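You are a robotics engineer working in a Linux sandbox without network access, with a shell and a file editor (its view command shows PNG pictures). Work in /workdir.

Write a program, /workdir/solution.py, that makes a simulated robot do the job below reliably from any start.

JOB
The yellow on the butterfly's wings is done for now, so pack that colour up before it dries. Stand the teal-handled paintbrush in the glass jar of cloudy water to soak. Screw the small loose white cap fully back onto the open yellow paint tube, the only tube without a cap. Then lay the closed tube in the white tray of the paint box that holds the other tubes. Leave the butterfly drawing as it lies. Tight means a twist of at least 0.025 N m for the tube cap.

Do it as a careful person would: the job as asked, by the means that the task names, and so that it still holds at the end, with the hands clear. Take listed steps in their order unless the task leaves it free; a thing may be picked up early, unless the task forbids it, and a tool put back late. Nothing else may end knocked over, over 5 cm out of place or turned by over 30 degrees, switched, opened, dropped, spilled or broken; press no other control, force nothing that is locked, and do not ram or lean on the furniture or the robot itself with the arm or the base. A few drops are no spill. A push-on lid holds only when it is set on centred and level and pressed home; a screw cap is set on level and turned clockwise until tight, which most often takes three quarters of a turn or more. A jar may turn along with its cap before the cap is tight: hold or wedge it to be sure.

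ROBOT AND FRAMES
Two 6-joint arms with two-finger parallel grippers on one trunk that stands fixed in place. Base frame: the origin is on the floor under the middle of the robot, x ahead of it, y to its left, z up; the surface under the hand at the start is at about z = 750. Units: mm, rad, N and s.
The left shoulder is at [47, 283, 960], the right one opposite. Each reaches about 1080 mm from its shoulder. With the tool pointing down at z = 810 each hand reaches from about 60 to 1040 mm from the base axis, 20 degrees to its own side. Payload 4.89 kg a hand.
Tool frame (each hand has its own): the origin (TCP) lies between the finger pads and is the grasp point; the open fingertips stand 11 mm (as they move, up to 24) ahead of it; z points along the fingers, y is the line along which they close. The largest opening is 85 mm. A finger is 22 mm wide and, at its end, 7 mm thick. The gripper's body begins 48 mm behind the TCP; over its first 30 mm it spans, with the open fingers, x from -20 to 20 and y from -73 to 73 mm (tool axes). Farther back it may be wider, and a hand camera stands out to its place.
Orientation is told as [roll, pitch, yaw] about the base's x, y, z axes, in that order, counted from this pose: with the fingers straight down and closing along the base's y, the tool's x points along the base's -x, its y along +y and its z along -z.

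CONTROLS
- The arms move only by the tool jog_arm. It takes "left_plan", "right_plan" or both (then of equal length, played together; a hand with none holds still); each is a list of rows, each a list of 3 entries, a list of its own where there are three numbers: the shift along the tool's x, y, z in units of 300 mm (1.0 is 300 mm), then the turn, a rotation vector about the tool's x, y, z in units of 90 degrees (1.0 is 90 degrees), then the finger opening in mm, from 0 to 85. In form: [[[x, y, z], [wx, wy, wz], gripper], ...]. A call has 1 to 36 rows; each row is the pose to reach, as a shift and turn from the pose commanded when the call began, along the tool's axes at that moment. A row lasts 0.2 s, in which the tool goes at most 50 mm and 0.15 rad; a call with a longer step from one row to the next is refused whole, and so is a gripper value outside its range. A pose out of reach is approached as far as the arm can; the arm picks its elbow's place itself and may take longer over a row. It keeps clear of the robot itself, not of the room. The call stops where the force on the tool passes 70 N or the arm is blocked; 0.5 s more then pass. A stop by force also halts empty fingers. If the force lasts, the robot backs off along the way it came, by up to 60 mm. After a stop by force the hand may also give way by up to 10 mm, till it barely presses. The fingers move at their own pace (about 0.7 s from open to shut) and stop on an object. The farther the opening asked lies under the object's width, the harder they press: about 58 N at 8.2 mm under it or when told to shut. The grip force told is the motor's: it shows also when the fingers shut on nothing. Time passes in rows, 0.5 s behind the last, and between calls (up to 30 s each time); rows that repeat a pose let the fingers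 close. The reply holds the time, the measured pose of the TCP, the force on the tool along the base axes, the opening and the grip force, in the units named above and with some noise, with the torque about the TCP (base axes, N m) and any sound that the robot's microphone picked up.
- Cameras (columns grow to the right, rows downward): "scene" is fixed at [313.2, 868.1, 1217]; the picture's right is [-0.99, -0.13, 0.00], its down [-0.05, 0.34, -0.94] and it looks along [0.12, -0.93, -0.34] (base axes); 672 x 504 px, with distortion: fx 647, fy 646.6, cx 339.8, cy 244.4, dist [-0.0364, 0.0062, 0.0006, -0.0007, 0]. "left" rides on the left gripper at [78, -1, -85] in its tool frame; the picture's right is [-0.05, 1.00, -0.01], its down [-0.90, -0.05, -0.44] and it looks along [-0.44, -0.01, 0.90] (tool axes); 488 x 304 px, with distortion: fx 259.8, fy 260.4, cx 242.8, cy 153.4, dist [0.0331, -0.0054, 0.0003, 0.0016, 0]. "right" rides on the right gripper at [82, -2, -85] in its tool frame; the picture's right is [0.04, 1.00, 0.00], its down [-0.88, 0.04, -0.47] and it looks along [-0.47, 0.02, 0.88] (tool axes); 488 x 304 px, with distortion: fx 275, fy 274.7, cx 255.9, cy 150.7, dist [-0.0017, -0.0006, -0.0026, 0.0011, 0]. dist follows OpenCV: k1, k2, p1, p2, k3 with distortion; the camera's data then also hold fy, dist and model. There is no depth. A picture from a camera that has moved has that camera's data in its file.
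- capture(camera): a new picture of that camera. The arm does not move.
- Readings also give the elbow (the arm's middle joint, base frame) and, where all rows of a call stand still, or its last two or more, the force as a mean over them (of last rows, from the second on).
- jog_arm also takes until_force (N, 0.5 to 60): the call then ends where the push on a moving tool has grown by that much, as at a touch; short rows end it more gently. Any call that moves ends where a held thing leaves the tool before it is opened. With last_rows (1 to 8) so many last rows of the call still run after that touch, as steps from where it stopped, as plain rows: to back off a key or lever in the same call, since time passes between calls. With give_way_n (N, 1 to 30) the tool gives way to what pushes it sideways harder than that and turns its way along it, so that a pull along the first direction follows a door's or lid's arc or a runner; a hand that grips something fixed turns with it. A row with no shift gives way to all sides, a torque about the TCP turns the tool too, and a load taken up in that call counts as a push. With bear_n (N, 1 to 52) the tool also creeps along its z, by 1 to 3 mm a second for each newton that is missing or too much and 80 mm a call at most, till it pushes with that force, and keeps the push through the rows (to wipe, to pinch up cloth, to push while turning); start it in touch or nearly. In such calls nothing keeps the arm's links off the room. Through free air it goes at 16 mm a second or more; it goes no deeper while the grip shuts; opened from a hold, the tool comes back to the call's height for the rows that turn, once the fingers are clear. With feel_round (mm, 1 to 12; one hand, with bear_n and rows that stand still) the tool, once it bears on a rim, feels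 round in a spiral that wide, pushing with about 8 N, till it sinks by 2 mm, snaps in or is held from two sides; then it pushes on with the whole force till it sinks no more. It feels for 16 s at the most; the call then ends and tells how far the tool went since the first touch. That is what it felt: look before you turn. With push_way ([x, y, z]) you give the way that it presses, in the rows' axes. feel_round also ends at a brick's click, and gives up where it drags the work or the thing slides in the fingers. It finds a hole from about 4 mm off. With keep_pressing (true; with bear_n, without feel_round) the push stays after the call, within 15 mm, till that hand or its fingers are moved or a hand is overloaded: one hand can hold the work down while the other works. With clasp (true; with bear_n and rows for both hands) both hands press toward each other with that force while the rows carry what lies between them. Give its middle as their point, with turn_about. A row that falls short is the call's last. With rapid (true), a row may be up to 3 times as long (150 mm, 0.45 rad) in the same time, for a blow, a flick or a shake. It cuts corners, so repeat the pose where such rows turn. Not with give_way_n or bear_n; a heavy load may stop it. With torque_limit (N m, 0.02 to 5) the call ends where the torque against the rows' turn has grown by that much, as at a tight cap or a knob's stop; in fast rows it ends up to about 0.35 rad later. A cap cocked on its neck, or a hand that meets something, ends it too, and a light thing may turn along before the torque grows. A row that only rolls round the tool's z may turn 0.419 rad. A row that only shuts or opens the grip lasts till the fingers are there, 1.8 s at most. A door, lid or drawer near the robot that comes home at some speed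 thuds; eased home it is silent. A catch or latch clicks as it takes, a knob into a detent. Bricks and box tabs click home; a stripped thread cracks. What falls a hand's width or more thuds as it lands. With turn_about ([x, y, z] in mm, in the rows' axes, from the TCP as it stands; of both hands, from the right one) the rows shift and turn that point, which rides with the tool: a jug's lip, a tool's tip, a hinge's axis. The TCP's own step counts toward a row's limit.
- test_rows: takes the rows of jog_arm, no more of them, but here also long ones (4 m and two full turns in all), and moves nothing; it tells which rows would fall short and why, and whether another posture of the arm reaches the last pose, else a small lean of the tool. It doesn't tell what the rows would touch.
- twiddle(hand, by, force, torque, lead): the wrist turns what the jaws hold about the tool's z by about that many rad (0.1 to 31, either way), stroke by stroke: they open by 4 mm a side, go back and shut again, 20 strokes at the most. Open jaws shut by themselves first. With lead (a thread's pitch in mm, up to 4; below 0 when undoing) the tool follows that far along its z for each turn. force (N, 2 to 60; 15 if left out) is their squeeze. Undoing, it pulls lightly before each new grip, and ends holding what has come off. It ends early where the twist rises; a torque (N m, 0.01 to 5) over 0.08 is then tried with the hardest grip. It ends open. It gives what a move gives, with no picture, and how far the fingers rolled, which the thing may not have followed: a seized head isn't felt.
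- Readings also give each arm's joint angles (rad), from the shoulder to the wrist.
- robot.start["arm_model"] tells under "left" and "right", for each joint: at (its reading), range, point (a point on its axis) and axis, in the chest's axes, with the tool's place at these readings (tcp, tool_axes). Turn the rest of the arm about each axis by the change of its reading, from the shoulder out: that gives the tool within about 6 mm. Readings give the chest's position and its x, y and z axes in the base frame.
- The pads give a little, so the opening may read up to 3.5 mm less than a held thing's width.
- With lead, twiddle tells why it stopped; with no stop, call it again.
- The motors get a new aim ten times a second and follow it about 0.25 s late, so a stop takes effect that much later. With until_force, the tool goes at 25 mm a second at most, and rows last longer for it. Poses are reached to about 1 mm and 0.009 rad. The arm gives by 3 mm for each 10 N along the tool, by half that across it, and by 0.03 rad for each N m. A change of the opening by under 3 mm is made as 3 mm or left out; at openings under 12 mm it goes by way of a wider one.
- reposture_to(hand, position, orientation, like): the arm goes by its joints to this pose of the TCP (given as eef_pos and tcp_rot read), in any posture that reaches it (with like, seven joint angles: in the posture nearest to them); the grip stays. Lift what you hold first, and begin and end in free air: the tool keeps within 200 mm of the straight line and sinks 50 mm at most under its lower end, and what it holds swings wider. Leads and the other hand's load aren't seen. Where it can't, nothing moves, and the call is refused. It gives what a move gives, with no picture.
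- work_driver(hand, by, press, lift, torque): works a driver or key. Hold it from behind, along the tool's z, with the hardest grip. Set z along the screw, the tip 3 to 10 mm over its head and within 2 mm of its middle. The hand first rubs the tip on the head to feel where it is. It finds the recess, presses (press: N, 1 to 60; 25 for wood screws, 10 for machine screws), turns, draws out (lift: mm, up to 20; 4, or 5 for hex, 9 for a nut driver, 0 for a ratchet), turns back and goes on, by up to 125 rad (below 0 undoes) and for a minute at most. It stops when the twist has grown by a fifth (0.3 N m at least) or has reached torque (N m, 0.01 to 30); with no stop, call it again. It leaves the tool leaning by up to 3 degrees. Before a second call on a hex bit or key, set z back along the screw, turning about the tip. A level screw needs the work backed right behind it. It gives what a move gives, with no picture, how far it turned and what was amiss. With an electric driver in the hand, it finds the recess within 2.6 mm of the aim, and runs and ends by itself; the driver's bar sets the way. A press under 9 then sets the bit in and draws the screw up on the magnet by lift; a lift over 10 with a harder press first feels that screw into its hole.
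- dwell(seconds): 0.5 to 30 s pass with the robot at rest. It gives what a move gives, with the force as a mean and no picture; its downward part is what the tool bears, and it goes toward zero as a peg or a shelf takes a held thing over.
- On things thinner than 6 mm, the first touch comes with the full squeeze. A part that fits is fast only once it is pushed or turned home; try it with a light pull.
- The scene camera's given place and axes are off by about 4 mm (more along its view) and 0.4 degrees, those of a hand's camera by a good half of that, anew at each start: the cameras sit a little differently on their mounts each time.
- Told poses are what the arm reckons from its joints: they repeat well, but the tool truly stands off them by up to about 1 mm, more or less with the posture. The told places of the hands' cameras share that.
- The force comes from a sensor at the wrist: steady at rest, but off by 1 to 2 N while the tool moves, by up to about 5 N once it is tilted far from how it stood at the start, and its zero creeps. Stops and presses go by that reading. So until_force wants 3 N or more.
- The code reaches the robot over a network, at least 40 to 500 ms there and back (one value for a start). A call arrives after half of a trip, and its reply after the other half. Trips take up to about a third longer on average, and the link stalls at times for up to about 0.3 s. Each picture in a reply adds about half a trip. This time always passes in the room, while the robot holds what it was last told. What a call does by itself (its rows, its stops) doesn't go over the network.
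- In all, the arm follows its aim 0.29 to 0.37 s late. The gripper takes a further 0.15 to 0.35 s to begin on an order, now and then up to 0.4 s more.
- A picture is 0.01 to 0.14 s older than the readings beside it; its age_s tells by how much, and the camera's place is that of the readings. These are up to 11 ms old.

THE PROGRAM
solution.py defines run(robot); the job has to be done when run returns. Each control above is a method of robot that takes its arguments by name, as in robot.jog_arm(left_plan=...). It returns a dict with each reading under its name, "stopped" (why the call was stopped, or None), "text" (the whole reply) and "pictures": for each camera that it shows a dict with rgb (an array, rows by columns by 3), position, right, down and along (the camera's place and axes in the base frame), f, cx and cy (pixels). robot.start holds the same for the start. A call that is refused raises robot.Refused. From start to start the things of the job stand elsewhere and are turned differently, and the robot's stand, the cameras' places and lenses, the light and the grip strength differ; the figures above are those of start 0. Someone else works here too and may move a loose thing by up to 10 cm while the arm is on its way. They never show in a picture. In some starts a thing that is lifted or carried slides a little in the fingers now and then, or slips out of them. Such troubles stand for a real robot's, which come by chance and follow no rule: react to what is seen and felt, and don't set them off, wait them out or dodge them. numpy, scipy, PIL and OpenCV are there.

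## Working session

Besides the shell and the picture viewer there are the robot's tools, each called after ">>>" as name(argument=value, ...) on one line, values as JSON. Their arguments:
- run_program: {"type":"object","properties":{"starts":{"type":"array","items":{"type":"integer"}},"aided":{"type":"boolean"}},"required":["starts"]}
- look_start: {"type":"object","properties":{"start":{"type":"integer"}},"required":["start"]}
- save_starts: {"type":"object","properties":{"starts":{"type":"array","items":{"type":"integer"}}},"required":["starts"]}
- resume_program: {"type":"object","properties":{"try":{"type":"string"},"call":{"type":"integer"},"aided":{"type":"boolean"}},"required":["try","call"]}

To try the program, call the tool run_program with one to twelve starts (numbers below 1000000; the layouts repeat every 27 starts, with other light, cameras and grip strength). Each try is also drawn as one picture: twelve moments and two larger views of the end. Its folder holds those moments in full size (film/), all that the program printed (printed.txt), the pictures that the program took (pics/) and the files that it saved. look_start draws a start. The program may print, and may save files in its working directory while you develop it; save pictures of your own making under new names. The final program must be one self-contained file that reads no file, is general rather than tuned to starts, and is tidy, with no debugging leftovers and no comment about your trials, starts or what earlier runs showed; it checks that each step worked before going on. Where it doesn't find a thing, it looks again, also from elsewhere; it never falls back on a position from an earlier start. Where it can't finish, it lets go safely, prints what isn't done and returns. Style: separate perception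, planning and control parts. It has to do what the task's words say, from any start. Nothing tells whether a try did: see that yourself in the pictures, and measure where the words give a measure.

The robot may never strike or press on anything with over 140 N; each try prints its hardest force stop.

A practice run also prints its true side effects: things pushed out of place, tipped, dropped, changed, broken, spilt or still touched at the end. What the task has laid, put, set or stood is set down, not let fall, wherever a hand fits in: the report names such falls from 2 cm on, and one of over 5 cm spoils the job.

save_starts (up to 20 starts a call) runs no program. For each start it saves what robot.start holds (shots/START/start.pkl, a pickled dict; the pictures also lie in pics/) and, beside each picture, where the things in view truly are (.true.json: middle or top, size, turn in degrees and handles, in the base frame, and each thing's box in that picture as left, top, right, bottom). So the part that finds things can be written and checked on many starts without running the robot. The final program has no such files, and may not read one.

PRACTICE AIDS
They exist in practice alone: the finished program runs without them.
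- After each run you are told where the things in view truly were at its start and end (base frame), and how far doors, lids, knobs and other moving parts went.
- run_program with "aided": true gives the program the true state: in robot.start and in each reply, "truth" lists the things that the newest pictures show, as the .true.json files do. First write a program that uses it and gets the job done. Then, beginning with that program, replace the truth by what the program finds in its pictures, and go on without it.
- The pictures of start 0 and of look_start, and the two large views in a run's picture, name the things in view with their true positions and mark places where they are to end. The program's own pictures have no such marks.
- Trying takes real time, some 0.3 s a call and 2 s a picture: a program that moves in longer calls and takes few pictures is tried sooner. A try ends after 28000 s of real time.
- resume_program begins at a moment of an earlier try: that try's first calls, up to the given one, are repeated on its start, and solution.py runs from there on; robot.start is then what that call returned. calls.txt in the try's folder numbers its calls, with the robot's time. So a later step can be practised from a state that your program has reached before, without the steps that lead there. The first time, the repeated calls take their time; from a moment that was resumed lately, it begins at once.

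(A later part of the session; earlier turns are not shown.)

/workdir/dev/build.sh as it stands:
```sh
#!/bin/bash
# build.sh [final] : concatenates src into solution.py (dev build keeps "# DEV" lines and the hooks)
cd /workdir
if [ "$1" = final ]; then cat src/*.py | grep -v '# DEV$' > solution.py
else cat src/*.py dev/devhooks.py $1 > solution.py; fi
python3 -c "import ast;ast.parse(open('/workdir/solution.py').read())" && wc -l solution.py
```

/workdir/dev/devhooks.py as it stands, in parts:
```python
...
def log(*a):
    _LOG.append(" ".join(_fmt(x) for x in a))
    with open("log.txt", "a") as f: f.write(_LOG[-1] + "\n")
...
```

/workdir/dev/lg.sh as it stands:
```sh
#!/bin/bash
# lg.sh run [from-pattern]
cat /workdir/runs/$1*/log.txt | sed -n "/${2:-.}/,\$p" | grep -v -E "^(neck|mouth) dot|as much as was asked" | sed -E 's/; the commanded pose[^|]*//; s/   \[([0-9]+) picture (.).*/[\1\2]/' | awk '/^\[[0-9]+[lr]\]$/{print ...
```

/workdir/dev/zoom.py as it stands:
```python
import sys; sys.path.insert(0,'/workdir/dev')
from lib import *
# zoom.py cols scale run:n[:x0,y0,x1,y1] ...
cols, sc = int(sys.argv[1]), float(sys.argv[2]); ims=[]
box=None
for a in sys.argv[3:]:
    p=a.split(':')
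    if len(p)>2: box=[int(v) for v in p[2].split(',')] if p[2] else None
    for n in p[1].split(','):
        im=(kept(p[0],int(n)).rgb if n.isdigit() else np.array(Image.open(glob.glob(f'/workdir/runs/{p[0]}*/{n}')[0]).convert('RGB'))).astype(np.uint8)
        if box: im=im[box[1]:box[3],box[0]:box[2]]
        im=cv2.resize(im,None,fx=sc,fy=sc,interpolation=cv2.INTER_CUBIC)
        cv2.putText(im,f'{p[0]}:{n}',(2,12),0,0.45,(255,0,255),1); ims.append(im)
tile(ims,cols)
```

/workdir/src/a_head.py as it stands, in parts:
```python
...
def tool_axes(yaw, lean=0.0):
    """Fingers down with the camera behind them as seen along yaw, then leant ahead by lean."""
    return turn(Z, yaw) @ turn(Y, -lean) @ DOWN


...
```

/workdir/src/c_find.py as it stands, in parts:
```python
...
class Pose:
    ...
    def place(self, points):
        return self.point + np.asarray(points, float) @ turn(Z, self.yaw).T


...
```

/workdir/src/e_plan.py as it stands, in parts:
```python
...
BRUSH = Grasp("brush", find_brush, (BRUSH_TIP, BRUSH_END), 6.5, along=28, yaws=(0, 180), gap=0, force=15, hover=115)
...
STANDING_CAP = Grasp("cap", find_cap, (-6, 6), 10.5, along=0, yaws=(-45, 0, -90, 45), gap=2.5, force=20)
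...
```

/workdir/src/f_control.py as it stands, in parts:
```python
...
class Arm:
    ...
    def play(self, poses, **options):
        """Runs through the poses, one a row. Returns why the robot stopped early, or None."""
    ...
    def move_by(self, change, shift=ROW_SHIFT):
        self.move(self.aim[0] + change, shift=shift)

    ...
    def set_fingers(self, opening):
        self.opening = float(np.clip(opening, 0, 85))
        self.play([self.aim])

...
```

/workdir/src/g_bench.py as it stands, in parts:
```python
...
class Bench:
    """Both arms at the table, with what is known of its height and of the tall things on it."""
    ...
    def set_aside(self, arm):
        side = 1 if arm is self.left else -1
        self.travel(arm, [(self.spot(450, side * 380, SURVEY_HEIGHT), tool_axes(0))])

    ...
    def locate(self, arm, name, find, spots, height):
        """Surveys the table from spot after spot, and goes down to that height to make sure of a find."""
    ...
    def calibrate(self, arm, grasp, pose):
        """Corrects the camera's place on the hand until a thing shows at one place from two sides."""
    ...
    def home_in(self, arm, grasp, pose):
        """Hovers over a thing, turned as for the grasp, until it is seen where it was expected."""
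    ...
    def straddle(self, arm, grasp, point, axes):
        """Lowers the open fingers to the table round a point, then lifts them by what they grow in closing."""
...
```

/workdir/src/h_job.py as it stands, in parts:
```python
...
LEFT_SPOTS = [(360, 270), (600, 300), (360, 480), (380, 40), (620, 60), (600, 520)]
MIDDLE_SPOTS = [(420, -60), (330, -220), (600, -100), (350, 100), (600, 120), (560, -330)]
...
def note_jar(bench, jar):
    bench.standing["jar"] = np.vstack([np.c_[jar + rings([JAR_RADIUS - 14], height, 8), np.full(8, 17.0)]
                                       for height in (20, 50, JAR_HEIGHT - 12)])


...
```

>>> run_program(starts=[2,4,5,7])

```text
start 2: the program ran to its end; ended at 1590 s after 685 calls; force stops 0; side effects: none; picture: runs/017_start2/film.png
truly, at the start (base frame, mm): teal paintbrush middle [491.0, 249.0, 754.0], turned 3.0 degrees; water jar middle [365.0, 330.0, 797.0], turned 100.0 degrees; lemon yellow paint tube middle [452.0, -3.0, 756.0], turned -89.0 degrees; moulded tube tray middle [868.0, -293.0, 758.0], turned -89.0 degrees; butterfly drawing middle [783.0, -64.0, 751.0], its own corners [[632.0, 38.0, 752.0], [637.0, -172.0, 752.0], [934.0, -166.0, 752.0], [929.0, 44.0, 752.0]], 100% lying open; tube cap middle [458.0, -102.0, 757.0], turned -45.0 degrees; paint-stained palette middle [677.0, -315.0, 759.0], turned -63.0 degrees; tube cap middle [791.0, -223.0, 760.0], turned 91.0 degrees; tube cap middle [790.0, -240.0, 760.0], turned 91.0 degrees; tube cap middle [790.0, -257.0, 760.0], turned 91.0 degrees; eraser middle [543.0, 175.0, 756.0], turned -64.0 degrees; tube cap middle [791.0, -274.0, 760.0], turned 91.0 degrees; tube cap middle [791.0, -291.0, 760.0], turned 91.0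 degrees; crimson lake paint tube middle [827.0, -222.0, 760.0], turned 91.0 degrees; scarlet lake paint tube middle [826.0, -239.0, 760.0], turned 91.0 degrees; tube cap middle [792.0, -308.0, 760.0], turned 91.0 degrees
truly, at the end (base frame, mm): teal paintbrush middle [361.0, 353.0, 839.0], turned 20.0 degrees; water jar middle [365.0, 330.0, 797.0], turned 100.0 degrees; lemon yellow paint tube middle [452.0, -6.0, 756.0], turned -90.0 degrees; moulded tube tray middle [868.0, -293.0, 758.0], turned -89.0 degrees; butterfly drawing middle [783.0, -64.0, 751.0], its own corners [[632.0, 38.0, 752.0], [637.0, -172.0, 752.0], [934.0, -166.0, 752.0], [929.0, 44.0, 752.0]], 100% lying open; colour test sheet middle [658.0, 332.0, 751.0], its own corners [[544.0, 392.0, 752.0], [564.0, 245.0, 752.0], [772.0, 273.0, 752.0], [752.0, 420.0, 752.0]], 100% lying open; eraser middle [543.0, 175.0, 756.0], turned -64.0 degrees; paint-stained palette middle [677.0, -315.0, 759.0], turned -63.0 degrees; ruler middle [706.0, 512.0, 752.0], turned 29.0 degrees; mixing dish middle [739.0, -507.0, 761.0], turned -120.0 degrees; tube cap middle [584.0, -88.0, 756.0], turned 44.0 degrees; cotton rag middle [660.0, -631.0, 756.0], its own corners [[576.0, -592.0, 752.0], [580.0, -695.0, 771.0], [723.0, -634.0, 765.0], [738.0, -561.0, 752.0]], 53% lying open
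Setback: the cap is not in the fingers.
Setback: the cap is not in the fingers.
Setback: the neck or the cap's mouth does not show.
Setback: the neck or the cap's mouth does not show.
Setback: the neck or the cap's mouth does not show.
Setback: the cap is not in the fingers.
Setback: the neck or the cap's mouth does not show.
Not done: the tube is not closed, and not in its tray.

start 4: the program ran to its end; ended at 1420 s after 678 calls; force stops 0; side effects: none; picture: runs/017_start4/film.png
truly, at the start (base frame, mm): teal paintbrush middle [535.0, 237.0, 756.0], turned 3.0 degrees; water jar middle [414.0, 106.0, 798.0], turned 10.0 degrees; lemon yellow paint tube middle [495.0, -16.0, 757.0], turned -89.0 degrees; moulded tube tray middle [910.0, -307.0, 759.0], turned -89.0 degrees; butterfly drawing middle [826.0, -77.0, 753.0], its own corners [[676.0, 25.0, 753.0], [680.0, -185.0, 753.0], [977.0, -179.0, 753.0], [973.0, 30.0, 753.0]], 100% lying open; paint-stained palette middle [712.0, -325.0, 761.0], turned -77.0 degrees; eraser middle [649.0, 203.0, 758.0], turned -112.0 degrees; tube cap middle [833.0, -305.0, 762.0], turned 91.0 degrees; tube cap middle [834.0, -322.0, 762.0], turned 91.0 degrees; tube cap middle [834.0, -339.0, 762.0], turned 91.0 degrees; tube cap middle [833.0, -288.0, 762.0], turned 91.0 degrees; tube cap middle [832.0, -271.0, 762.0], turned 91.0 degrees; tube cap middle [834.0, -356.0, 762.0], turned 91.0 degrees; tube cap middle [832.0, -254.0, 762.0], turned 91.0 degrees; tube cap middle [835.0, -373.0, 762.0], turned 91.0 degrees; mixing dish middle [722.0, -497.0, 763.0], turned -65.0 degrees
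truly, at the end (base frame, mm): teal paintbrush middle [405.0, 128.0, 840.0], turned 30.0 degrees; water jar middle [414.0, 106.0, 798.0], turned 10.0 degrees; lemon yellow paint tube middle [499.0, -17.0, 757.0], turned -89.0 degrees; moulded tube tray middle [910.0, -307.0, 759.0], turned -89.0 degrees; butterfly drawing middle [826.0, -77.0, 753.0], its own corners [[676.0, 25.0, 753.0], [680.0, -185.0, 753.0], [977.0, -179.0, 753.0], [973.0, 30.0, 753.0]], 100% lying open; tube cap middle [427.0, -142.0, 757.0], turned 44.0 degrees; colour test sheet middle [702.0, 319.0, 753.0], its own corners [[588.0, 379.0, 753.0], [608.0, 232.0, 753.0], [816.0, 260.0, 753.0], [796.0, 406.0, 753.0]], 100% lying open; eraser middle [649.0, 203.0, 758.0], turned -112.0 degrees; paint-stained palette middle [712.0, -325.0, 761.0], turned -77.0 degrees; ruler middle [706.0, 498.0, 754.0], turned 14.0 degrees; mixing dish middle [722.0, -497.0, 763.0], turned -65.0 degrees
Setback: the cap is not in the fingers.
Setback: the neck or the cap's mouth does not show.
Setback: the cap is not in the fingers.
Setback: the neck or the cap's mouth does not show.
Setback: the cap is not in the fingers.
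Setback: the neck or the cap's mouth does not show.
Setback: the neck or the cap's mouth does not show.
Not done: the tube is not closed, and not in its tray.

start 5: the program ran to its end; ended at 1161 s after 556 calls; force stops 0; side effects: none; picture: runs/017_start5/film.png
truly, at the start (base frame, mm): teal paintbrush middle [571.0, 176.0, 753.0], turned 177.0 degrees; water jar middle [504.0, 404.0, 796.0], turned 39.0 degrees; lemon yellow paint tube middle [489.0, -66.0, 755.0], turned -96.0 degrees; moulded tube tray middle [858.0, -414.0, 757.0], turned -97.0 degrees; butterfly drawing middle [808.0, -175.0, 750.0], its own corners [[673.0, -52.0, 751.0], [647.0, -261.0, 751.0], [942.0, -297.0, 751.0], [968.0, -89.0, 751.0]], 100% lying open; tube cap middle [504.0, -166.0, 756.0], turned -138.0 degrees; eraser middle [637.0, 89.0, 755.0], turned -105.0 degrees; colour test sheet middle [740.0, 235.0, 750.0], its own corners [[636.0, 310.0, 751.0], [635.0, 162.0, 751.0], [845.0, 160.0, 751.0], [846.0, 308.0, 751.0]], 100% lying open; paint-stained palette middle [666.0, -400.0, 759.0], turned -139.0 degrees; tube cap middle [792.0, -333.0, 759.0], turned 83.0 degrees; tube cap middle [789.0, -350.0, 759.0], turned 83.0 degrees; tube cap middle [786.0, -367.0, 759.0], turned 83.0 degrees; tube cap middle [785.0, -384.0, 759.0], turned 83.0 degrees; crimson lake paint tube middle [828.0, -338.0, 759.0], turned 83.0 degrees; scarlet lake paint tube middle [825.0, -355.0, 759.0], turned 83.0 degrees; tube cap middle [782.0, -401.0, 759.0], turned 83.0 degrees
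truly, at the end (base frame, mm): 
Setback: the cap is not in the fingers.
Setback: the cap is no longer where it was seen.
Setback: the cap is no longer where it was seen.
Setback: the cap is no longer where it was seen.
Setback: the cap is no longer where it was seen.
Setback: the neck or the cap's mouth does not show.
Setback: the neck or the cap's mouth does not show.
Not done: the tube is not closed, and not in its tray.

start 7: the program ran to its end; ended at 1305 s after 712 calls; force stops 0; side effects: none; picture: runs/017_start7/film.png
truly, at the start (base frame, mm): teal paintbrush middle [527.0, 216.0, 753.0], turned -5.0 degrees; water jar middle [361.0, 265.0, 796.0], turned -38.0 degrees; lemon yellow paint tube middle [457.0, -30.0, 755.0], turned -97.0 degrees; moulded tube tray middle [833.0, -370.0, 757.0], turned -96.0 degrees; butterfly drawing middle [778.0, -131.0, 750.0], its own corners [[641.0, -11.0, 751.0], [619.0, -220.0, 751.0], [914.0, -251.0, 751.0], [936.0, -42.0, 751.0]], 100% lying open; tube cap middle [465.0, -136.0, 756.0], turned -127.0 degrees; eraser middle [599.0, 165.0, 755.0], turned -78.0 degrees; paint-stained palette middle [635.0, -376.0, 758.0], turned -135.0 degrees; tube cap middle [765.0, -290.0, 759.0], turned 84.0 degrees; tube cap middle [762.0, -307.0, 759.0], turned 84.0 degrees; tube cap middle [760.0, -324.0, 759.0], turned 84.0 degrees; colour test sheet middle [703.0, 278.0, 750.0], its own corners [[598.0, 351.0, 751.0], [599.0, 203.0, 751.0], [809.0, 204.0, 751.0], [808.0, 352.0, 751.0]], 100% lying open; tube cap middle [759.0, -341.0, 759.0], turned 84.0 degrees
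truly, at the end (base frame, mm): teal paintbrush middle [352.0, 286.0, 838.0], turned 32.0 degrees; water jar middle [361.0, 265.0, 796.0], turned -38.0 degrees; lemon yellow paint tube middle [461.0, -28.0, 755.0], turned -98.0 degrees; moulded tube tray middle [833.0, -370.0, 757.0], turned -96.0 degrees; butterfly drawing middle [778.0, -131.0, 750.0], its own corners [[641.0, -11.0, 751.0], [619.0, -220.0, 751.0], [914.0, -251.0, 751.0], [936.0, -42.0, 751.0]], 100% lying open; paint-stained palette middle [635.0, -376.0, 758.0], turned -135.0 degrees; eraser middle [599.0, 165.0, 755.0], turned -78.0 degrees; colour test sheet middle [703.0, 278.0, 750.0], its own corners [[598.0, 351.0, 751.0], [599.0, 203.0, 751.0], [809.0, 204.0, 751.0], [808.0, 352.0, 751.0]], 100% lying open; mixing dish middle [687.0, -552.0, 760.0], turned -49.0 degrees; tube cap middle [751.0, -409.0, 759.0], turned 84.0 degrees; tube cap middle [753.0, -392.0, 759.0], turned 84.0 degrees; tube cap middle [750.0, -426.0, 759.0], turned 84.0 degrees; tube cap middle [755.0, -375.0, 759.0], turned 84.0 degrees; tube cap middle [756.0, -358.0, 759.0], turned 84.0 degrees; tube cap middle [759.0, -341.0, 759.0], turned 84.0 degrees; tube cap middle [760.0, -324.0, 759.0], turned 84.0 degrees
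Setback: the cap is not in the fingers.
Setback: the cap is not in the fingers.
Setback: the cap is not in the fingers.
Setback: the neck or the cap's mouth does not show.
Setback: the neck or the cap's mouth does not show.
Setback: the neck or the cap's mouth does not show.
Setback: the neck or the cap's mouth does not show.
Not done: the tube is not closed, and not in its tray.
```

```bash
cd /workdir && dev/lg.sh 017_start7 | head -100 | cut -c1-170; grep -h -E "^(neck|mouth)" runs/017_start7/log.txt | head -12
```

```text
[2l]survey jar <[358.0, 264.0, 750.0] 0.0d s=0.83>
[4l]close jar <[358.0, 264.0, 750.0] 0.0d s=0.89>
[6l]survey brush <[523.9, 219.2, 750.0] 85.1d s=0.51>
[8l]close brush <[525.3, 219.8, 750.0] 85.1d s=0.63>
[10l]again brush <[529.1, 219.5, 750.0] 85.1d s=1.11>
touch True 750.83 750.00
  squeeze 7.60 6.80 0.00
  squeeze 7.20 6.40 0.00
  squeeze 6.80 6.80 0.00
  squeeze 6.40 6.40 3.50
  squeeze 6.00 6.40 5.80
  squeeze 5.60 6.40 1.30
  squeeze 5.20 6.40 75.70
grip brush 5.20 6.40 75.70 [-0.6, 0.4, -0.7]
[35s]
[36l]jar <[366.0, 262.0, 750.8] 0.0d s=0.92>
[38s]
jar stayed 0.99
inserted [-0.7, 1.43, -1.91] 6.40 75.80
[40l][45l]brush in jar 1.00
[48r]survey tube <[452.6, -32.7, 750.8] 351.8d s=0.94>
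[50r]close tube <[453.9, -32.0, 750.8] 351.6d s=1.25>
[51r]wears cap 0.06
[53r]again tube <[460.3, -31.7, 750.8] 352.2d s=1.05>
[55r]again tube <[453.9, -32.0, 750.8] 351.8d s=1.25>
camera shift [-3.18, 1.45, 0.0]
[57r]survey cap <[464.1, -137.8, 750.8] 0.0d s=0.58>
[59r]close cap <[464.7, -136.6, 750.8] 0.0d s=0.73>
[61r]again tube <[457.3, -30.6, 750.8] 351.6d s=1.19>
touch True 749.56 750.83
  squeeze 16.10 16.40 0.80
  squeeze 15.70 15.90 2.20
  squeeze 15.30 15.90 1.30
  squeeze 14.90 15.20 11.20
grip tube 14.90 15.20 11.20 [0.2, 0.4, 0.3]
[81l]again cap <[465.4, -135.2, 749.6] 0.0d s=0.85>
[83l]again cap <[465.1, -138.1, 749.6] 0.0d s=0.52>
camera shift [-0.7, 1.4, 0.0]
[85l]again cap <[465.7, -136.7, 749.6] 0.0d s=0.49>
touch True 750.66 749.56
  squeeze 11.60 11.20 0.00
  squeeze 11.20 11.20 0.00
  squeeze 10.80 11.20 0.00
  squeeze 10.40 10.40 0.60
  squeeze 10.00 10.40 0.00
  squeeze 9.60 10.40 7.30
  squeeze 9.20 14.80 0.00
  squeeze 8.80 10.40 77.60
grip cap 8.80 10.40 77.60 [-0.3, -0.2, -0.3]
[116r][118r][120r][123l][125l][127l]   [128 t=218.8] heard: thud stopped in row 14 (left hand): the held thing left the tool| w 18.00 15.20 f 1.20 9.70
PRINT Setback: the cap is not in the fingers.
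put down [474.7, -31.3, 23.44] [0.4, 0.5, 0.9]
[141r]survey tube <[456.7, -28.3, 750.7] -4.9d s=0.98>
[143r]close tube <[458.2, -27.5, 750.7] -5.1d s=1.24>
[144r]wears cap 0.07
[146r]again tube <[457.4, -27.0, 750.7] -5.1d s=1.30>
[148r]again tube <[458.2, -27.3, 750.7] 354.9d s=1.25>
camera shift [-2.75, 1.41, 0.0]
[150r]survey cap None
[152r]survey cap <[275.4, -116.6, 750.7] 0.0d s=0.50>
[154r]close cap <[274.7, -113.0, 750.7] 0.0d s=0.55>
[156r]again tube <[457.7, -27.4, 750.7] 354.8d s=1.20>
touch True 749.56 750.66
  squeeze 16.10 16.40 1.10
  squeeze 15.70 15.90 2.10
  squeeze 15.30 15.20 9.20
grip tube 15.30 15.20 9.20 [0.4, 0.4, 0.3]
[174l]again cap <[275.5, -112.2, 749.6] 0.0d s=0.58>
[176l]again cap <[274.8, -112.4, 749.6] 0.0d s=0.57>
camera shift [-1.08, 1.34, 0.0]
[178l]again cap <[275.2, -115.7, 749.6] 0.0d s=0.56>
touch True 750.56 749.56
  squeeze 11.60 11.20 0.10
  squeeze 11.20 11.20 0.20
  squeeze 10.80 10.80 1.40
  squeeze 10.40 10.80 0.60
  squeeze 10.00 10.80 5.90
  squeeze 9.60 10.40 1.60
  squeeze 9.20 10.40 77.10
grip cap 9.20 10.40 77.10 [-0.2, 0.7, 0.1]
   [202 t=351.9] stopped in row 3 (left hand): the held thing left the tool| w 9.60 15.20 f 0.30 8.90
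PRINT Setback: the cap is not in the fingers.
put down [475.8, -28.3, 23.64] [0.6, 0.6, 1.1]
[213r]survey tube <[457.8, -27.6, 750.6] -5.0d s=0.98>
[215r]close tube <[459.4, -27.0, 750.6] -5.2d s=1.24>
[216r]wears cap 0.08
[218r]again tube <[459.6, -27.0, 750.6] -5.1d s=1.30>
[220r]again tube <[459.3, -26.8, 750.6] 354.9d s=1.23>
camera shift [-2.95, 1.36, 0.0]
[222r]survey cap None
[224r]survey cap <[271.9, -116.3, 750.6] 0.0d s=0.54>
[226r]close cap <[273.8, -116.1, 750.6] 0.0d s=0.57>
[228r]again tube <[459.6, -26.9, 750.6] 354.9d s=1.20>
touch True 749.56 750.56
  squeeze 16.10 16.40 1.70
  squeeze 15.70 16.40 0.30
  squeeze 15.30 15.90 2.80
  squeeze 14.90 15.60 4.50
  squeeze 14.50 15.60 6.00
grip tube 14.50 15.60 6.00 [0.4, 0.8, 0.1]
neck dot [247.63, 167.24] 59.64
neck dot [246.66, 167.76] 43.24
neck dot [244.9, 167.21] 48.28
neck dot [246.11, 165.7] 38.72
neck [0.34, -0.74, -1.36] [0.04, 0.49, 0.01] [0.16, -0.07, -0.29, 0.11, 0.34, 0.04, -0.18, -0.08]
mouth dot [163.44, 205.49] 18.96
mouth dot [177.38, 215.02] 13.26
mouth dot [167.06, 221.68] 11.95
neck dot [247.63, 166.96] 67.85
neck dot [245.19, 167.48] 54.18
neck dot [244.69, 165.42] 38.01
neck dot [247.43, 164.77] 42.95
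```

```bash
cd /workdir && grep -h -E "^cap grip|^regrip" runs/01[4-6]*/log.txt | awk '{print $1,$2,$(NF-1),$NF}' | tr '\n' ';'; echo; for s in 2 4 5 7; do grep -h -E "^grip (cap|brush)" runs/017_start$s/log.txt | cut -d'[' -f1 | tr '\n' ';'; echo; done; python3 dev/zoom.py 3 1 017_start7:81,83,85,116,118,120,123,125,127,154,174,176
```

```text
cap grip 10.40 58.60;regrip [0.0, 10.00 59.70;cap grip 10.40 58.30;regrip [0.0, 10.00 59.10;regrip [0.0, 10.40 36.80;regrip [0.0, 10.40 57.70;cap grip 10.10 25.10;cap grip 10.40 55.30;regrip [0.0, 10.40 34.80;cap grip 10.50 34.00;regrip [0.3, 9.70 36.70;cap grip 10.50 29.20;cap grip 10.10 27.90;regrip [0.0, 10.40 29.80;
grip brush 4.80 6.20 89.40 ;grip cap 8.80 10.50 61.00 ;grip cap 9.20 10.90 80.50 ;grip cap 9.20 10.90 62.50 ;grip cap 7.60 10.90 25.60 ;grip cap 8.80 10.90 92.70 ;grip cap 9.20 10.90 75.30 ;grip cap 8.80 10.90 42.20 ;
grip brush 4.40 6.50 17.70 ;grip cap 8.80 10.40 87.90 ;grip cap 8.80 10.80 40.40 ;grip cap 9.20 10.80 87.90 ;grip cap 8.80 10.80 40.70 ;grip cap 9.20 10.80 86.50 ;grip cap 7.60 10.80 40.30 ;grip cap 8.80 10.80 41.30 ;
grip brush 4.80 6.40 55.00 ;grip cap 9.20 10.40 57.30 ;grip cap 9.20 10.80 56.40 ;grip cap 9.20 10.80 56.00 ;
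grip brush 5.20 6.40 75.70 ;grip cap 8.80 10.40 77.60 ;grip cap 9.20 10.40 77.10 ;grip cap 9.20 10.80 72.50 ;grip cap 8.00 10.80 40.50 ;grip cap 8.80 10.40 77.50 ;grip cap 8.80 10.40 77.60 ;grip cap 7.60 10.40 29.10 ;
```

View /tmp/a.png

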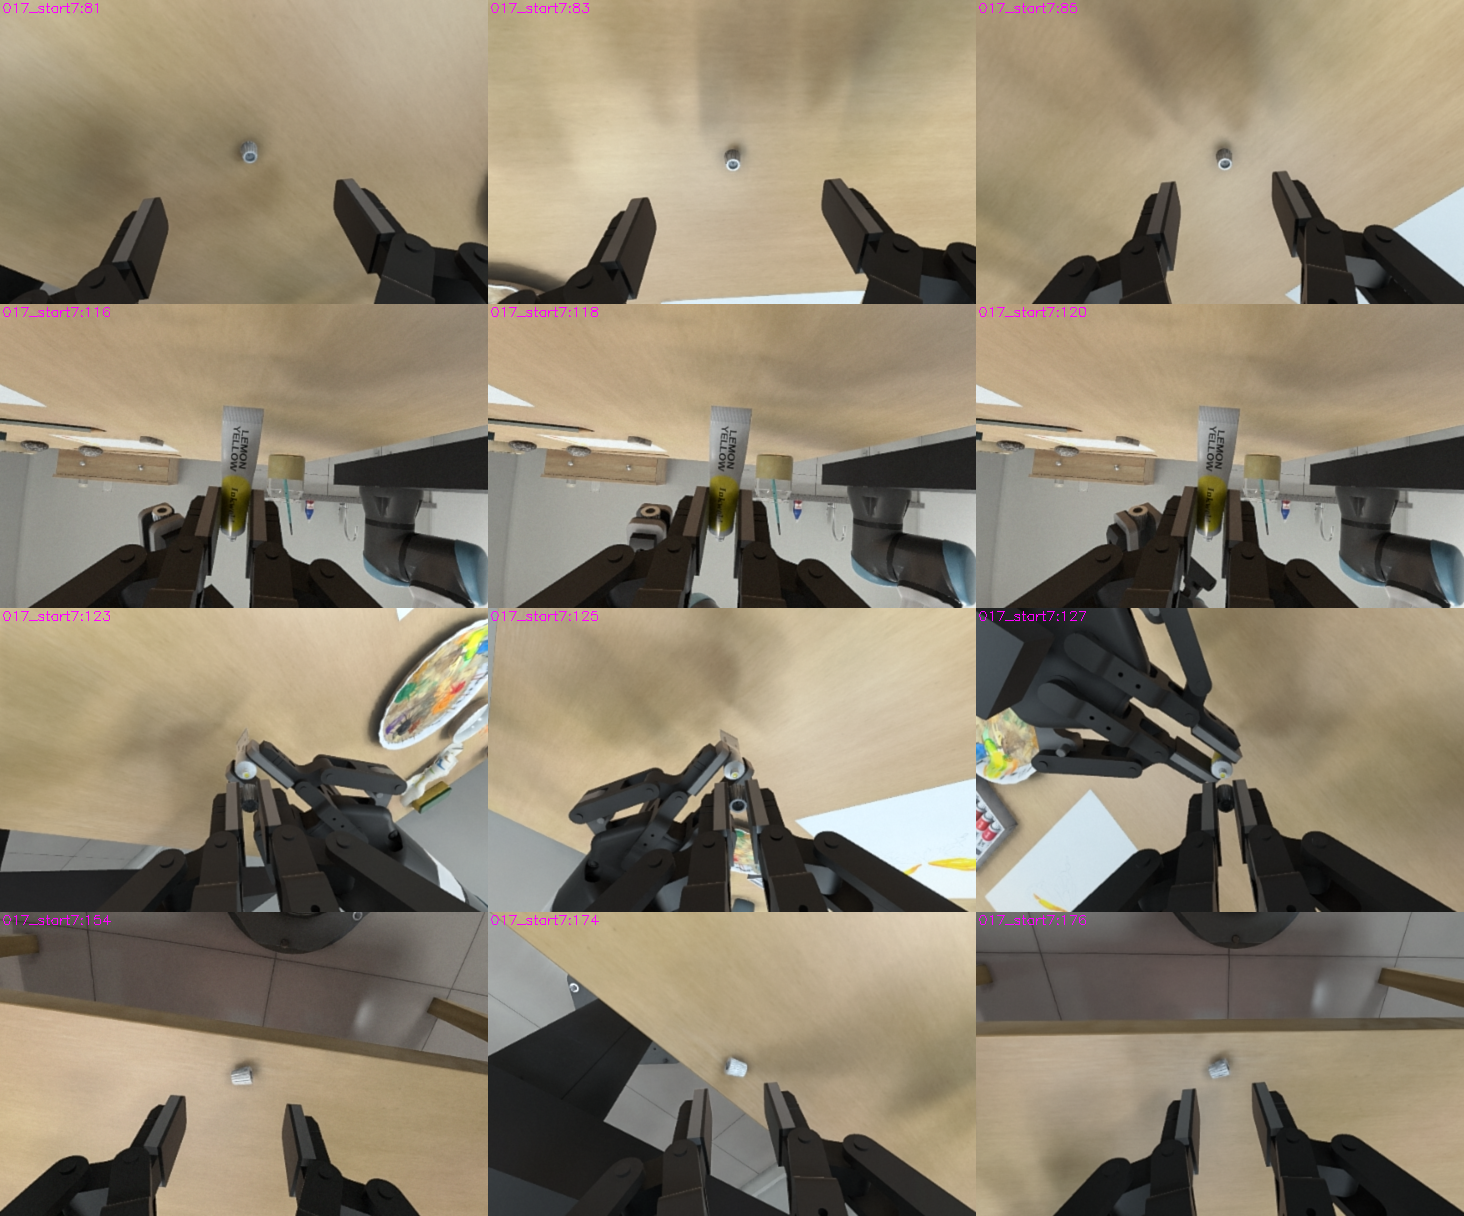

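```bash
cd /workdir && for s in 2 4 5 7; do echo == $s; grep -B3 -A1 "left the tool" runs/017_start$s/trace.txt | sed -E "s/\['[a-z_', ]*\]//; s/ R \[.*g[0-9.]+ / /; s/stopped in (row [0-9]+).*/STOP \1/" | cut -c1-110 | head -24; done; echo; for r in runs/014_start[23] runs/015_start[23]; do grep -h "left the tool" $r/log.txt | cut -c1-200; done
```

```text
== 2
117 t=252.4  L [494.7, -73.8, 874.3] F[0.3, -2.4, -2.1] w10.5 g92.1 
118 t=254.8  L [494.7, -84.1, 853.6] F[0.5, -2.5, -1.5] w10.5 g92.4 
120 t=260.8  L [494.6, -84.1, 853.4] F[-0.2, -2.6, -2.4] w10.5 g92.3 
122 t=267.1  L [494.6, -84.0, 853.3] F[-0.5, -1.8, -3.0] w10.1 g1.6 STOP row 20
123 t=269.2  L [495.3, -83.5, 854.2] F[-0.1, -2.1, -2.2] w9.8 g0.2 
--
198 t=439.3  L [586.4, -118.1, 778.0] F[0.7, -0.3, -0.4] w10.9 g2.2 
199 t=441.3  L [586.4, -118.1, 778.0] F[0.7, -0.2, -0.2] w13.3 g0.1 
200 t=443.1  L [586.4, -118.1, 777.9] F[0.6, -0.5, -0.2] w10.9 g80.5 
201 t=444.3  L [586.6, -118.2, 783.2] F[0.4, -0.4, -1.0] w10.5 g4.9 STOP row 1
202 t=445.9  L [586.6, -118.1, 797.5] F[0.2, -0.3, -1.6] w11.7 g1.9 STOP row 4
203 t=447.4  L [586.6, -118.1, 797.6] F[0.3, -0.5, -1.4] w8.6 g0.1 
--
267 t=596.7  L [579.4, -110.7, 777.5] F[0.9, -0.2, -0.1] w10.5 g2.0 
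268 t=598.7  L [579.4, -110.7, 777.5] F[0.9, -0.5, -0.1] w13.3 g0.1 
269 t=600.3  L [579.4, -110.7, 777.6] F[0.8, -0.3, -0.5] w10.9 g62.5 
270 t=601.6  L [579.5, -110.6, 783.1] F[0.6, -0.8, -0.9] w10.5 g7.2 STOP row 1
271 t=603.6  L [579.3, -110.6, 798.1] F[0.2, 0.0, -0.8] w10.5 g6.8 
--
568 t=1310.7  L [577.6, -109.2, 777.5] F[0.7, 0.2, -0.8] w10.9 g13.0 
569 t=1312.7  L [577.6, -109.2, 777.5] F[0.6, 0.2, -0.4] w13.3 g0.1 
570 t=1314.9  L [577.6, -109.2, 777.5] F[0.6, 0.2, -0.8] w10.9 g75.3 
571 t=1317.0  L [577.6, -109.2, 798.1] F[0.9, 0.6, -0.7] w8.2 g2.0 STOP row 4
572 t=1318.6  L [577.6, -109.2, 798.0] F[1.7, 0.4, 0.0] w8.6 g0.0 
== 4
110 t=212.8  L [501.7, -125.2, 798.8] F[0.6, 0.1, -0.7] w10.4 g88.0 
111 t=215.7  L [449.9, -76.8, 915.7] F[2.1, 1.4, -1.7] w10.4 g87.5 
112 t=218.9  L [449.9, -77.0, 915.5] F[2.1, 1.2, -1.3] w10.4 g87.5 
113 t=221.7  L [474.6, -75.0, 892.6] F[1.7, 1.3, -0.8] w18.7 g0.8 STOP row 10
114 t=223.2  L [474.5, -75.0, 892.6] F[1.4, 1.0, -0.7] w22.0 g0.2 
--
283 t=581.1  L [439.7, -153.6, 779.1] F[0.1, 1.0, 0.4] w10.8 g9.8 
284 t=582.9  L [439.7, -153.6, 779.0] F[0.3, 1.2, 0.6] w13.3 g0.1 
285 t=584.7  L [439.7, -153.6, 779.1] F[0.3, 1.2, 0.7] w10.8 g87.9 
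286 t=585.7  L [439.7, -153.5, 785.3] F[0.4, 0.6, -0.1] w10.1 g0.3 STOP row 2
287 t=587.3  L [439.7, -153.5, 785.4] F[0.6, 0.6, -0.1] w16.9 g0.3 
--
455 t=942.6  L [436.4, -150.0, 779.1] F[1.0, 1.0, -0.1] w10.8 g7.5 
456 t=944.4  L [436.4, -150.0, 779.1] F[1.1, 0.8, -0.2] w13.3 g0.1 
457 t=946.2  L [436.4, -150.0, 779.1] F[0.8, 0.9, -0.1] w10.8 g86.5 
458 t=947.1  L [436.4, -149.6, 784.3] F[0.7, 0.5, -0.1] w10.8 g11.9 STOP row 1
459 t=948.5  L [436.2, -150.6, 799.2] F[0.5, 0.6, 0.0] w4.3 g0.0 STOP row 4
460 t=950.5  L [436.2, -150.6, 799.2] F[0.8, 0.4, 0.0] w11.2 g0.0 
--
527 t=1089.1  L [432.3, -145.5, 779.1] F[1.0, 1.1, 0.3] w13.3 g0.1 
528 t=1090.9  L [432.3, -145.5, 779.1] F[1.2, 1.1, 0.1] w10.8 g1.8 
529 t=1092.6  L [432.3, -145.5, 779.1] F[1.0, 1.0, 0.2] w13.7 g0.0 
530 t=1095.2  L [432.3, -145.5, 779.1] F[1.3, 1.1, 0.1] w10.8 g14.7 STOP row 1
531 t=1097.0  L [432.3, -145.5, 779.1] F[1.1, 0.7, 0.4] w13.0 g0.0 
== 5
83 t=153.4  L [451.4, 381.0, 1060.2] F[-0.1, -0.4, 0.1] w85.2 g0.0 
84 t=155.3  L [451.4, 381.0, 1060.2] F[-0.1, -0.1, 0.2] w85.2 g0.1 
85 t=157.1  L [451.4, 381.0, 1060.2] F[-0.4, -0.2, 0.2] w85.2 g0.1 
86 t=159.5  L [451.4, 381.0, 1060.2] F[0.0, -0.2, 0.1] w85.2 g0.1 STOP row 1
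87 t=161.3  L [451.4, 381.0, 1060.2] F[-0.1, -0.3, 0.2] w85.2 g0.0 
--
115 t=218.1  L [504.2, -167.7, 776.4] F[-0.1, 0.1, -0.1] w10.4 g5.8 
116 t=219.9  L [504.2, -167.7, 776.4] F[-0.3, 0.1, -0.1] w13.2 g0.0 
117 t=221.7  L [504.2, -167.7, 776.4] F[-0.3, 0.3, -0.2] w10.4 g57.3 
118 t=222.7  L [504.2, -167.4, 781.8] F[0.0, -0.3, 0.1] w10.4 g4.9 STOP row 1
119 t=224.8  L [503.7, -167.2, 796.1] F[-0.3, -0.4, 0.1] w9.6 g1.1 STOP row 4
120 t=226.4  L [503.7, -167.2, 796.1] F[-0.3, -0.4, 0.0] w15.9 g0.1 
--
160 t=312.0  L [449.4, 379.9, 1060.6] F[-0.1, 0.1, 0.5] w15.9 g0.1 
161 t=313.8  L [449.4, 379.9, 1060.6] F[0.1, 0.2, 0.4] w15.9 g0.0 
162 t=315.7  L [449.4, 379.9, 1060.6] F[0.2, 0.1, 0.5] w15.9 g0.0 
163 t=318.0  L [449.4, 379.9, 1060.6] F[0.0, 0.1, 0.4] w15.9 g0.1 STOP row 1
164 t=319.7  L [449.4, 379.9, 1060.6] F[-0.1, 0.3, 0.3] w15.9 g0.1 
--
378 t=774.2  L [448.6, 379.6, 1060.5] F[-0.6, -0.2, 0.7] w64.0 g0.1 
379 t=776.0  L [448.6, 379.6, 1060.5] F[-0.3, -0.1, 0.8] w64.0 g0.0 
380 t=777.9  L [448.6, 379.6, 1060.5] F[-0.6, 0.0, 0.7] w64.0 g0.0 
381 t=780.3  L [448.6, 379.6, 1060.5] F[-0.4, -0.1, 0.7] w64.0 g0.0 STOP row 1
382 t=781.5  L [448.6, 379.6, 1060.5] F[-0.5, 0.1, 0.8] w64.0 g0.1 
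== 7
122 t=207.8  L [452.0, -94.8, 879.1] F[-0.4, 0.9, -0.8] w10.4 g77.9 
124 t=211.7  L [452.0, -94.8, 879.2] F[-0.8, 0.0, -0.8] w10.4 g77.6 
126 t=215.5  L [452.0, -94.6, 878.7] F[-0.1, 0.3, 0.1] w10.4 g77.3 
128 t=218.8  L [452.1, -94.7, 878.8] F[-0.9, 0.8, -0.6] w18.0 g1.2 STOP row 14
129 t=220.1  L [452.2, -94.7, 878.8] F[-0.9, 0.6, -0.5] w22.4 g0.1 
--
199 t=348.0  L [274.8, -115.8, 776.8] F[-0.5, 0.8, 0.3] w10.4 g1.6 
200 t=349.7  L [274.8, -115.8, 776.8] F[-0.2, 0.8, 0.0] w13.2 g0.0 
201 t=350.9  L [274.8, -115.8, 776.8] F[-0.2, 0.7, 0.1] w10.4 g77.1 
202 t=351.9  L [274.9, -115.8, 791.9] F[-0.7, 0.3, -0.3] w9.6 g0.3 STOP row 3
203 t=353.0  L [274.9, -115.8, 792.1] F[-0.9, 0.0, -0.6] w16.8 g0.1 
--
277 t=484.3  L [274.8, -117.3, 776.8] F[-0.8, 0.9, -0.8] w10.8 g2.0 
278 t=486.0  L [274.8, -117.3, 776.8] F[-0.9, 0.8, -0.7] w13.6 g0.0 
279 t=487.3  L [274.8, -117.3, 776.9] F[-1.1, 0.9, -0.6] w10.8 g72.5 
280 t=488.4  L [274.7, -117.3, 795.9] F[-0.4, 0.5, -1.0] w4.8 g0.1 STOP row 4
281 t=489.4  L [274.7, -117.3, 796.1] F[-0.2, 0.0, -1.0] w11.6 g0.0 
--
348 t=611.8  L [274.2, -115.2, 776.9] F[-0.8, 0.3, -0.9] w13.2 g0.0 
349 t=613.4  L [274.2, -115.2, 776.9] F[-0.9, 0.2, -0.9] w10.8 g1.6 
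350 t=615.1  L [274.2, -115.2, 776.9] F[-0.9, 0.0, -1.0] w13.6 g0.0 
351 t=617.1  L [274.2, -115.2, 776.9] F[-0.7, 0.1, -1.0] w19.2 g0.5 STOP row 1
352 t=618.7  L [274.2, -115.2, 776.9] F[-0.7, 0.1, -1.0] w13.2 g0.0 
--

   [14 t=27.6] heard: thud, thud stopped in row 5 (left hand): the held thing left the tool; the commanded pose is now the measured one | w 0.00 85.00 f 66.00 0.00
   [14 t=21.0] heard: thud stopped in row 5 (left hand): the held thing left the tool; the commanded pose is now the measured one | w 0.00 85.30 f 65.80 0.10
```

```bash
cd /workdir
for s in 2 4 5 7; do echo == $s; awk '/^touch/{l=""} /^  squeeze/{l=l" "$2"/"$3"/"$4} /left the tool/{l=l" EV"} /^grip tube/{print l}' runs/017_start$s/log.txt | sed 's/0\//\//g; s/0 / /g' | awk '{s="";for(i=(NF>6?NF-6:1);i<=NF;i++)s=s" "$i; print s}'; done
cat > /tmp/exp.py <<'E'
def run(robot):
    bench = Bench(robot); arm = bench.left
    def trial(pairs):
        for a, b in pairs:
            out = []
            for _ in range(3):
                arm.set_fingers(30 if a < 20 else 45); arm.set_fingers(a)
                t = bench.link.readings["clock"]; arm.opening = b
                seq = []
                for rows in (1, 4, 10):
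                    st = arm.play([arm.aim] * rows)
                    seq.append(f"{arm.width}/{arm.squeeze:.0f}{'E' if st else ''}")
                out.append(" ".join(seq))
            log("PAIR", a, b, " | ".join(out))
        arm.set_fingers(30); arm.move_by(40 * Z)
    note_jar(bench, bench.locate(arm, "jar", find_jar, LEFT_SPOTS, 260).point)
    pose = bench.home_in(arm, BRUSH, bench.locate(arm, "brush", find_brush, LEFT_SPOTS, 200))
    bench.straddle(arm, BRUSH, pose.place(BRUSH.along * X), tool_axes(pose.yaw))
    trial([(24, 5), (24, 4), (24, 3), (24, 2), (14, 3), (14, 2), (10, 2.5)])
    bench.set_aside(bench.right)
    cap = bench.locate(arm, "cap", find_cap, MIDDLE_SPOTS, 65)
    bench.calibrate(arm, STANDING_CAP, cap)
    cap = bench.home_in(arm, STANDING_CAP, cap)
    bench.straddle(arm, STANDING_CAP, cap.point, arm.aim[1])
    trial([(27, 8.5), (27, 7), (27, 6), (27, 5), (18, 7), (18, 6), (14, 7), (14, 6)])
E
dev/build.sh /tmp/exp.py
```

```text
== 2
 16.1/16.4/0.1 15.7/16.0/2.8 15.3/16.0/1.5 14.9/16.0/4.2 14.5/15.6/5.60
 16.1/16.4/0.6 15.7/16.0/2.7 15.3/16.0/1.9 14.9/16.0/4.1 14.5/15.6/5.2 14.1/15.6/6.40
 16.1/16.4/0.9 15.7/16.0/2.8 15.3/15.2/11.20
 16.1/16.4/0.4 15.7/16.0/2.3 15.3/16.0/1.7 14.9/16.0/4.3 14.5/15.6/5.4 14.1/15.6/6.80
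 16.1/16.8/0.7 15.7/16.4/2.8 15.3/15.6/11.50
 16.1/16.4/0.4 15.7/16.4/2.4 15.3/16.4/1.8 14.9/16.0/3.5 14.5/16.0/6.30
 16.1/16.8/0.5 15.7/16.4/2.4 15.3/16.0/4.4 14.9/15.2/12.80
== 4
 16.1/16.6/0.9 15.7/15.8/2.7 15.3/15.1/11.20
 16.1/16.6/0.3 15.7/15.8/2.6 15.3/16.6/1.1 14.9/15.8/3.7 14.5/15.5/5.2 14.1/15.5/6.70
 16.1/16.9/0.4 15.7/16.6/2.6 15.3/16.6/2.0 14.9/15.1/13.30
 16.1/16.6/0.8 15.7/16.6/2.6 15.3/15.5/9.40
 16.1/16.6/0.9 15.7/15.8/2.7 15.3/15.8/2.0 14.9/15.8/3.6 14.5/15.5/5.2 14.1/15.5/7.00
 16.1/16.6/0.3 15.7/15.8/2.7 15.3/15.8/4.5 14.9/15.1/10.90
 16.1/16.6/0.7 15.7/15.8/3.0 15.3/16.6/2.0 14.9/15.8/4.1 14.5/15.5/5.0 14.1/15.5/6.70
== 5
 16.1/16.4/0.5 15.7/16.4/1.9 15.3/15.9/4.0 14.9/15.9/5.2 14.5/15.9/4.5 EV 14.1/16.4/6.90
 16.1/16.4/0.2 15.7/15.9/2.2 15.3/15.9/4.0 14.9/15.9/4.5 14.5/15.9/5.0 EV 14.1/15.9/10.60
 16.1/16.4/0.9 15.7/16.4/2.7 15.3/15.9/3.7 14.9/15.9/4.7 14.5/15.9/5.0 14.1/15.6/10.20
 16.1/16.4/0.4 15.7/15.9/2.6 15.3/15.9/3.4 14.9/15.9/4.0 14.5/15.9/5.3 14.1/15.6/9.30
 16.1/16.4/0.0 15.7/16.4/1.9 15.3/15.9/3.8 14.9/15.9/4.6 14.5/15.9/5.2 14.1/15.6/9.80
 15.7/16.4/2.0 15.3/15.9/3.1 14.9/15.9/4.2 14.5/15.9/5.3 EV 14.1/16.8/2.5 13.7/15.6/10.50
 16.1/16.4/0.2 15.7/15.9/1.8 15.3/16.4/1.3 14.9/14.0/48.40
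== 7
 16.1/16.4/0.8 15.7/15.9/2.2 15.3/15.9/1.3 14.9/15.2/11.20
 16.1/16.4/1.1 15.7/15.9/2.1 15.3/15.2/9.20
 16.1/16.4/1.7 15.7/16.4/0.3 15.3/15.9/2.8 14.9/15.6/4.5 14.5/15.6/6.00
 16.1/16.4/0.1 15.7/15.9/2.1 15.3/16.4/2.1 14.9/15.2/10.30
 16.1/16.4/0.2 15.7/15.9/2.0 15.3/15.2/9.40
 16.1/16.4/0.4 15.7/15.9/2.1 15.3/15.9/1.7 14.9/15.2/9.80
 14.9/17.2/0.0 14.5/14.8/0.8 14.1/14.8/0.7 13.7/14.4/2.3 13.3/14.0/4.0 12.9/14.0/5.3 12.5/14.0/6.70
1476 solution.py
```

>>> run_program(starts=[4], aided=true)

```text
start 4: the program ran to its end; ended at 518 s after 261 calls; force stops 0; side effects: none; picture: runs/018_start4/film.png
truly, at the start (base frame, mm): teal paintbrush middle [535.0, 237.0, 756.0], turned 3.0 degrees; water jar middle [414.0, 106.0, 798.0], turned 10.0 degrees; lemon yellow paint tube middle [495.0, -16.0, 757.0], turned -89.0 degrees; moulded tube tray middle [910.0, -307.0, 759.0], turned -89.0 degrees; butterfly drawing middle [826.0, -77.0, 753.0], its own corners [[676.0, 25.0, 753.0], [680.0, -185.0, 753.0], [977.0, -179.0, 753.0], [973.0, 30.0, 753.0]], 100% lying open; paint-stained palette middle [712.0, -325.0, 761.0], turned -77.0 degrees; eraser middle [649.0, 203.0, 758.0], turned -112.0 degrees; tube cap middle [833.0, -305.0, 762.0], turned 91.0 degrees; tube cap middle [834.0, -322.0, 762.0], turned 91.0 degrees; tube cap middle [834.0, -339.0, 762.0], turned 91.0 degrees; tube cap middle [833.0, -288.0, 762.0], turned 91.0 degrees; tube cap middle [832.0, -271.0, 762.0], turned 91.0 degrees; tube cap middle [834.0, -356.0, 762.0], turned 91.0 degrees; tube cap middle [832.0, -254.0, 762.0], turned 91.0 degrees; tube cap middle [835.0, -373.0, 762.0], turned 91.0 degrees; mixing dish middle [722.0, -497.0, 763.0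], turned -65.0 degrees
truly, at the end (base frame, mm): teal paintbrush middle [534.0, 237.0, 756.0], turned 2.0 degrees; water jar middle [414.0, 106.0, 798.0], turned 10.0 degrees; lemon yellow paint tube middle [495.0, -16.0, 757.0], turned -89.0 degrees; moulded tube tray middle [910.0, -307.0, 759.0], turned -89.0 degrees; butterfly drawing middle [826.0, -77.0, 753.0], its own corners [[676.0, 25.0, 753.0], [680.0, -185.0, 753.0], [977.0, -179.0, 753.0], [973.0, 30.0, 753.0]], 100% lying open; tube cap middle [502.0, -125.0, 758.0], turned -90.0 degrees; paint-stained palette middle [712.0, -325.0, 761.0], turned -77.0 degrees; tube cap middle [833.0, -236.0, 762.0], turned 91.0 degrees; tube cap middle [832.0, -254.0, 762.0], turned 91.0 degrees; sketching pencil middle [740.0, 131.0, 756.0], turned -93.0 degrees; eraser middle [649.0, 203.0, 758.0], turned -112.0 degrees; tube cap middle [833.0, -288.0, 762.0], turned 91.0 degrees; tube cap middle [833.0, -305.0, 762.0], turned 91.0 degrees; crimson lake paint tube middle [869.0, -236.0, 762.0], turned 91.0 degrees; scarlet lake paint tube middle [868.0, -253.0, 762.0], turned 91.0 degrees; tube cap middle [834.0, -322.0, 762.0], turned 91.0 degrees
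```

```bash
cd /workdir && grep -h PAIR runs/018*/log.txt
```

```text
PAIR 24 5 6.5/12 6.5/11 6.5/11 | 6.5/82 6.5/83 6.5/82 | 6.5/84 6.5/83 6.5/83
PAIR 24 4 6.5/86 6.5/86 6.5/86 | 6.5/86 6.5/86 6.5/86 | 6.5/86 6.5/86 6.5/86
PAIR 24 3 6.5/87 6.5/86 6.5/87 | 6.5/86 6.5/86 6.5/86 | 6.5/85 6.5/86 6.5/86
PAIR 24 2 6.5/87 6.5/87 6.5/87 | 6.5/86 6.5/86 6.5/86 | 6.5/86 6.5/86 6.5/86
PAIR 14 3 6.5/34 6.5/33 6.5/34 | 6.5/86 6.5/86 6.5/86 | 6.5/84 6.5/84 6.5/84
PAIR 14 2 6.5/86 6.5/86 6.5/85 | 6.5/87 6.5/86 6.5/86 | 6.5/86 6.5/86 6.5/86
PAIR 10 2.50 6.5/86 6.5/86 6.5/86 | 6.5/86 6.5/86 6.5/85 | 6.5/83 6.5/86 6.5/86
PAIR 27 8.50 10.4/46 10.4/46 10.4/46 | 10.4/48 10.4/48 10.4/48 | 10.4/46 10.4/46 10.4/46
PAIR 27 7 10.4/52 10.4/53 10.4/53 | 10.4/28 10.4/28 10.4/28 | 10.4/52 10.4/52 10.4/52
PAIR 27 6 10.4/48 10.4/48 10.4/48 | 10.4/44 10.4/44 10.4/44 | 10.4/46 10.4/45 10.4/46
PAIR 27 5 10.4/56 10.4/56 10.4/56 | 10.4/55 10.4/55 10.4/55 | 10.4/57 10.4/57 10.4/57
PAIR 18 7 10.4/28 10.4/28 10.4/28 | 10.4/52 10.4/52 10.4/52 | 10.4/54 10.4/53 10.4/53
PAIR 18 6 10.4/48 10.4/48 10.4/48 | 10.4/43 10.4/44 10.4/43 | 10.4/45 10.4/45 10.4/45
PAIR 14 7 10.4/53 10.4/53 10.4/53 | 10.4/53 10.4/53 10.4/53 | 10.4/53 10.4/53 10.4/54
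PAIR 14 6 10.4/48 10.4/47 10.4/47 | 10.4/42 10.4/42 10.4/42 | 10.4/41 10.4/42 10.4/42
```

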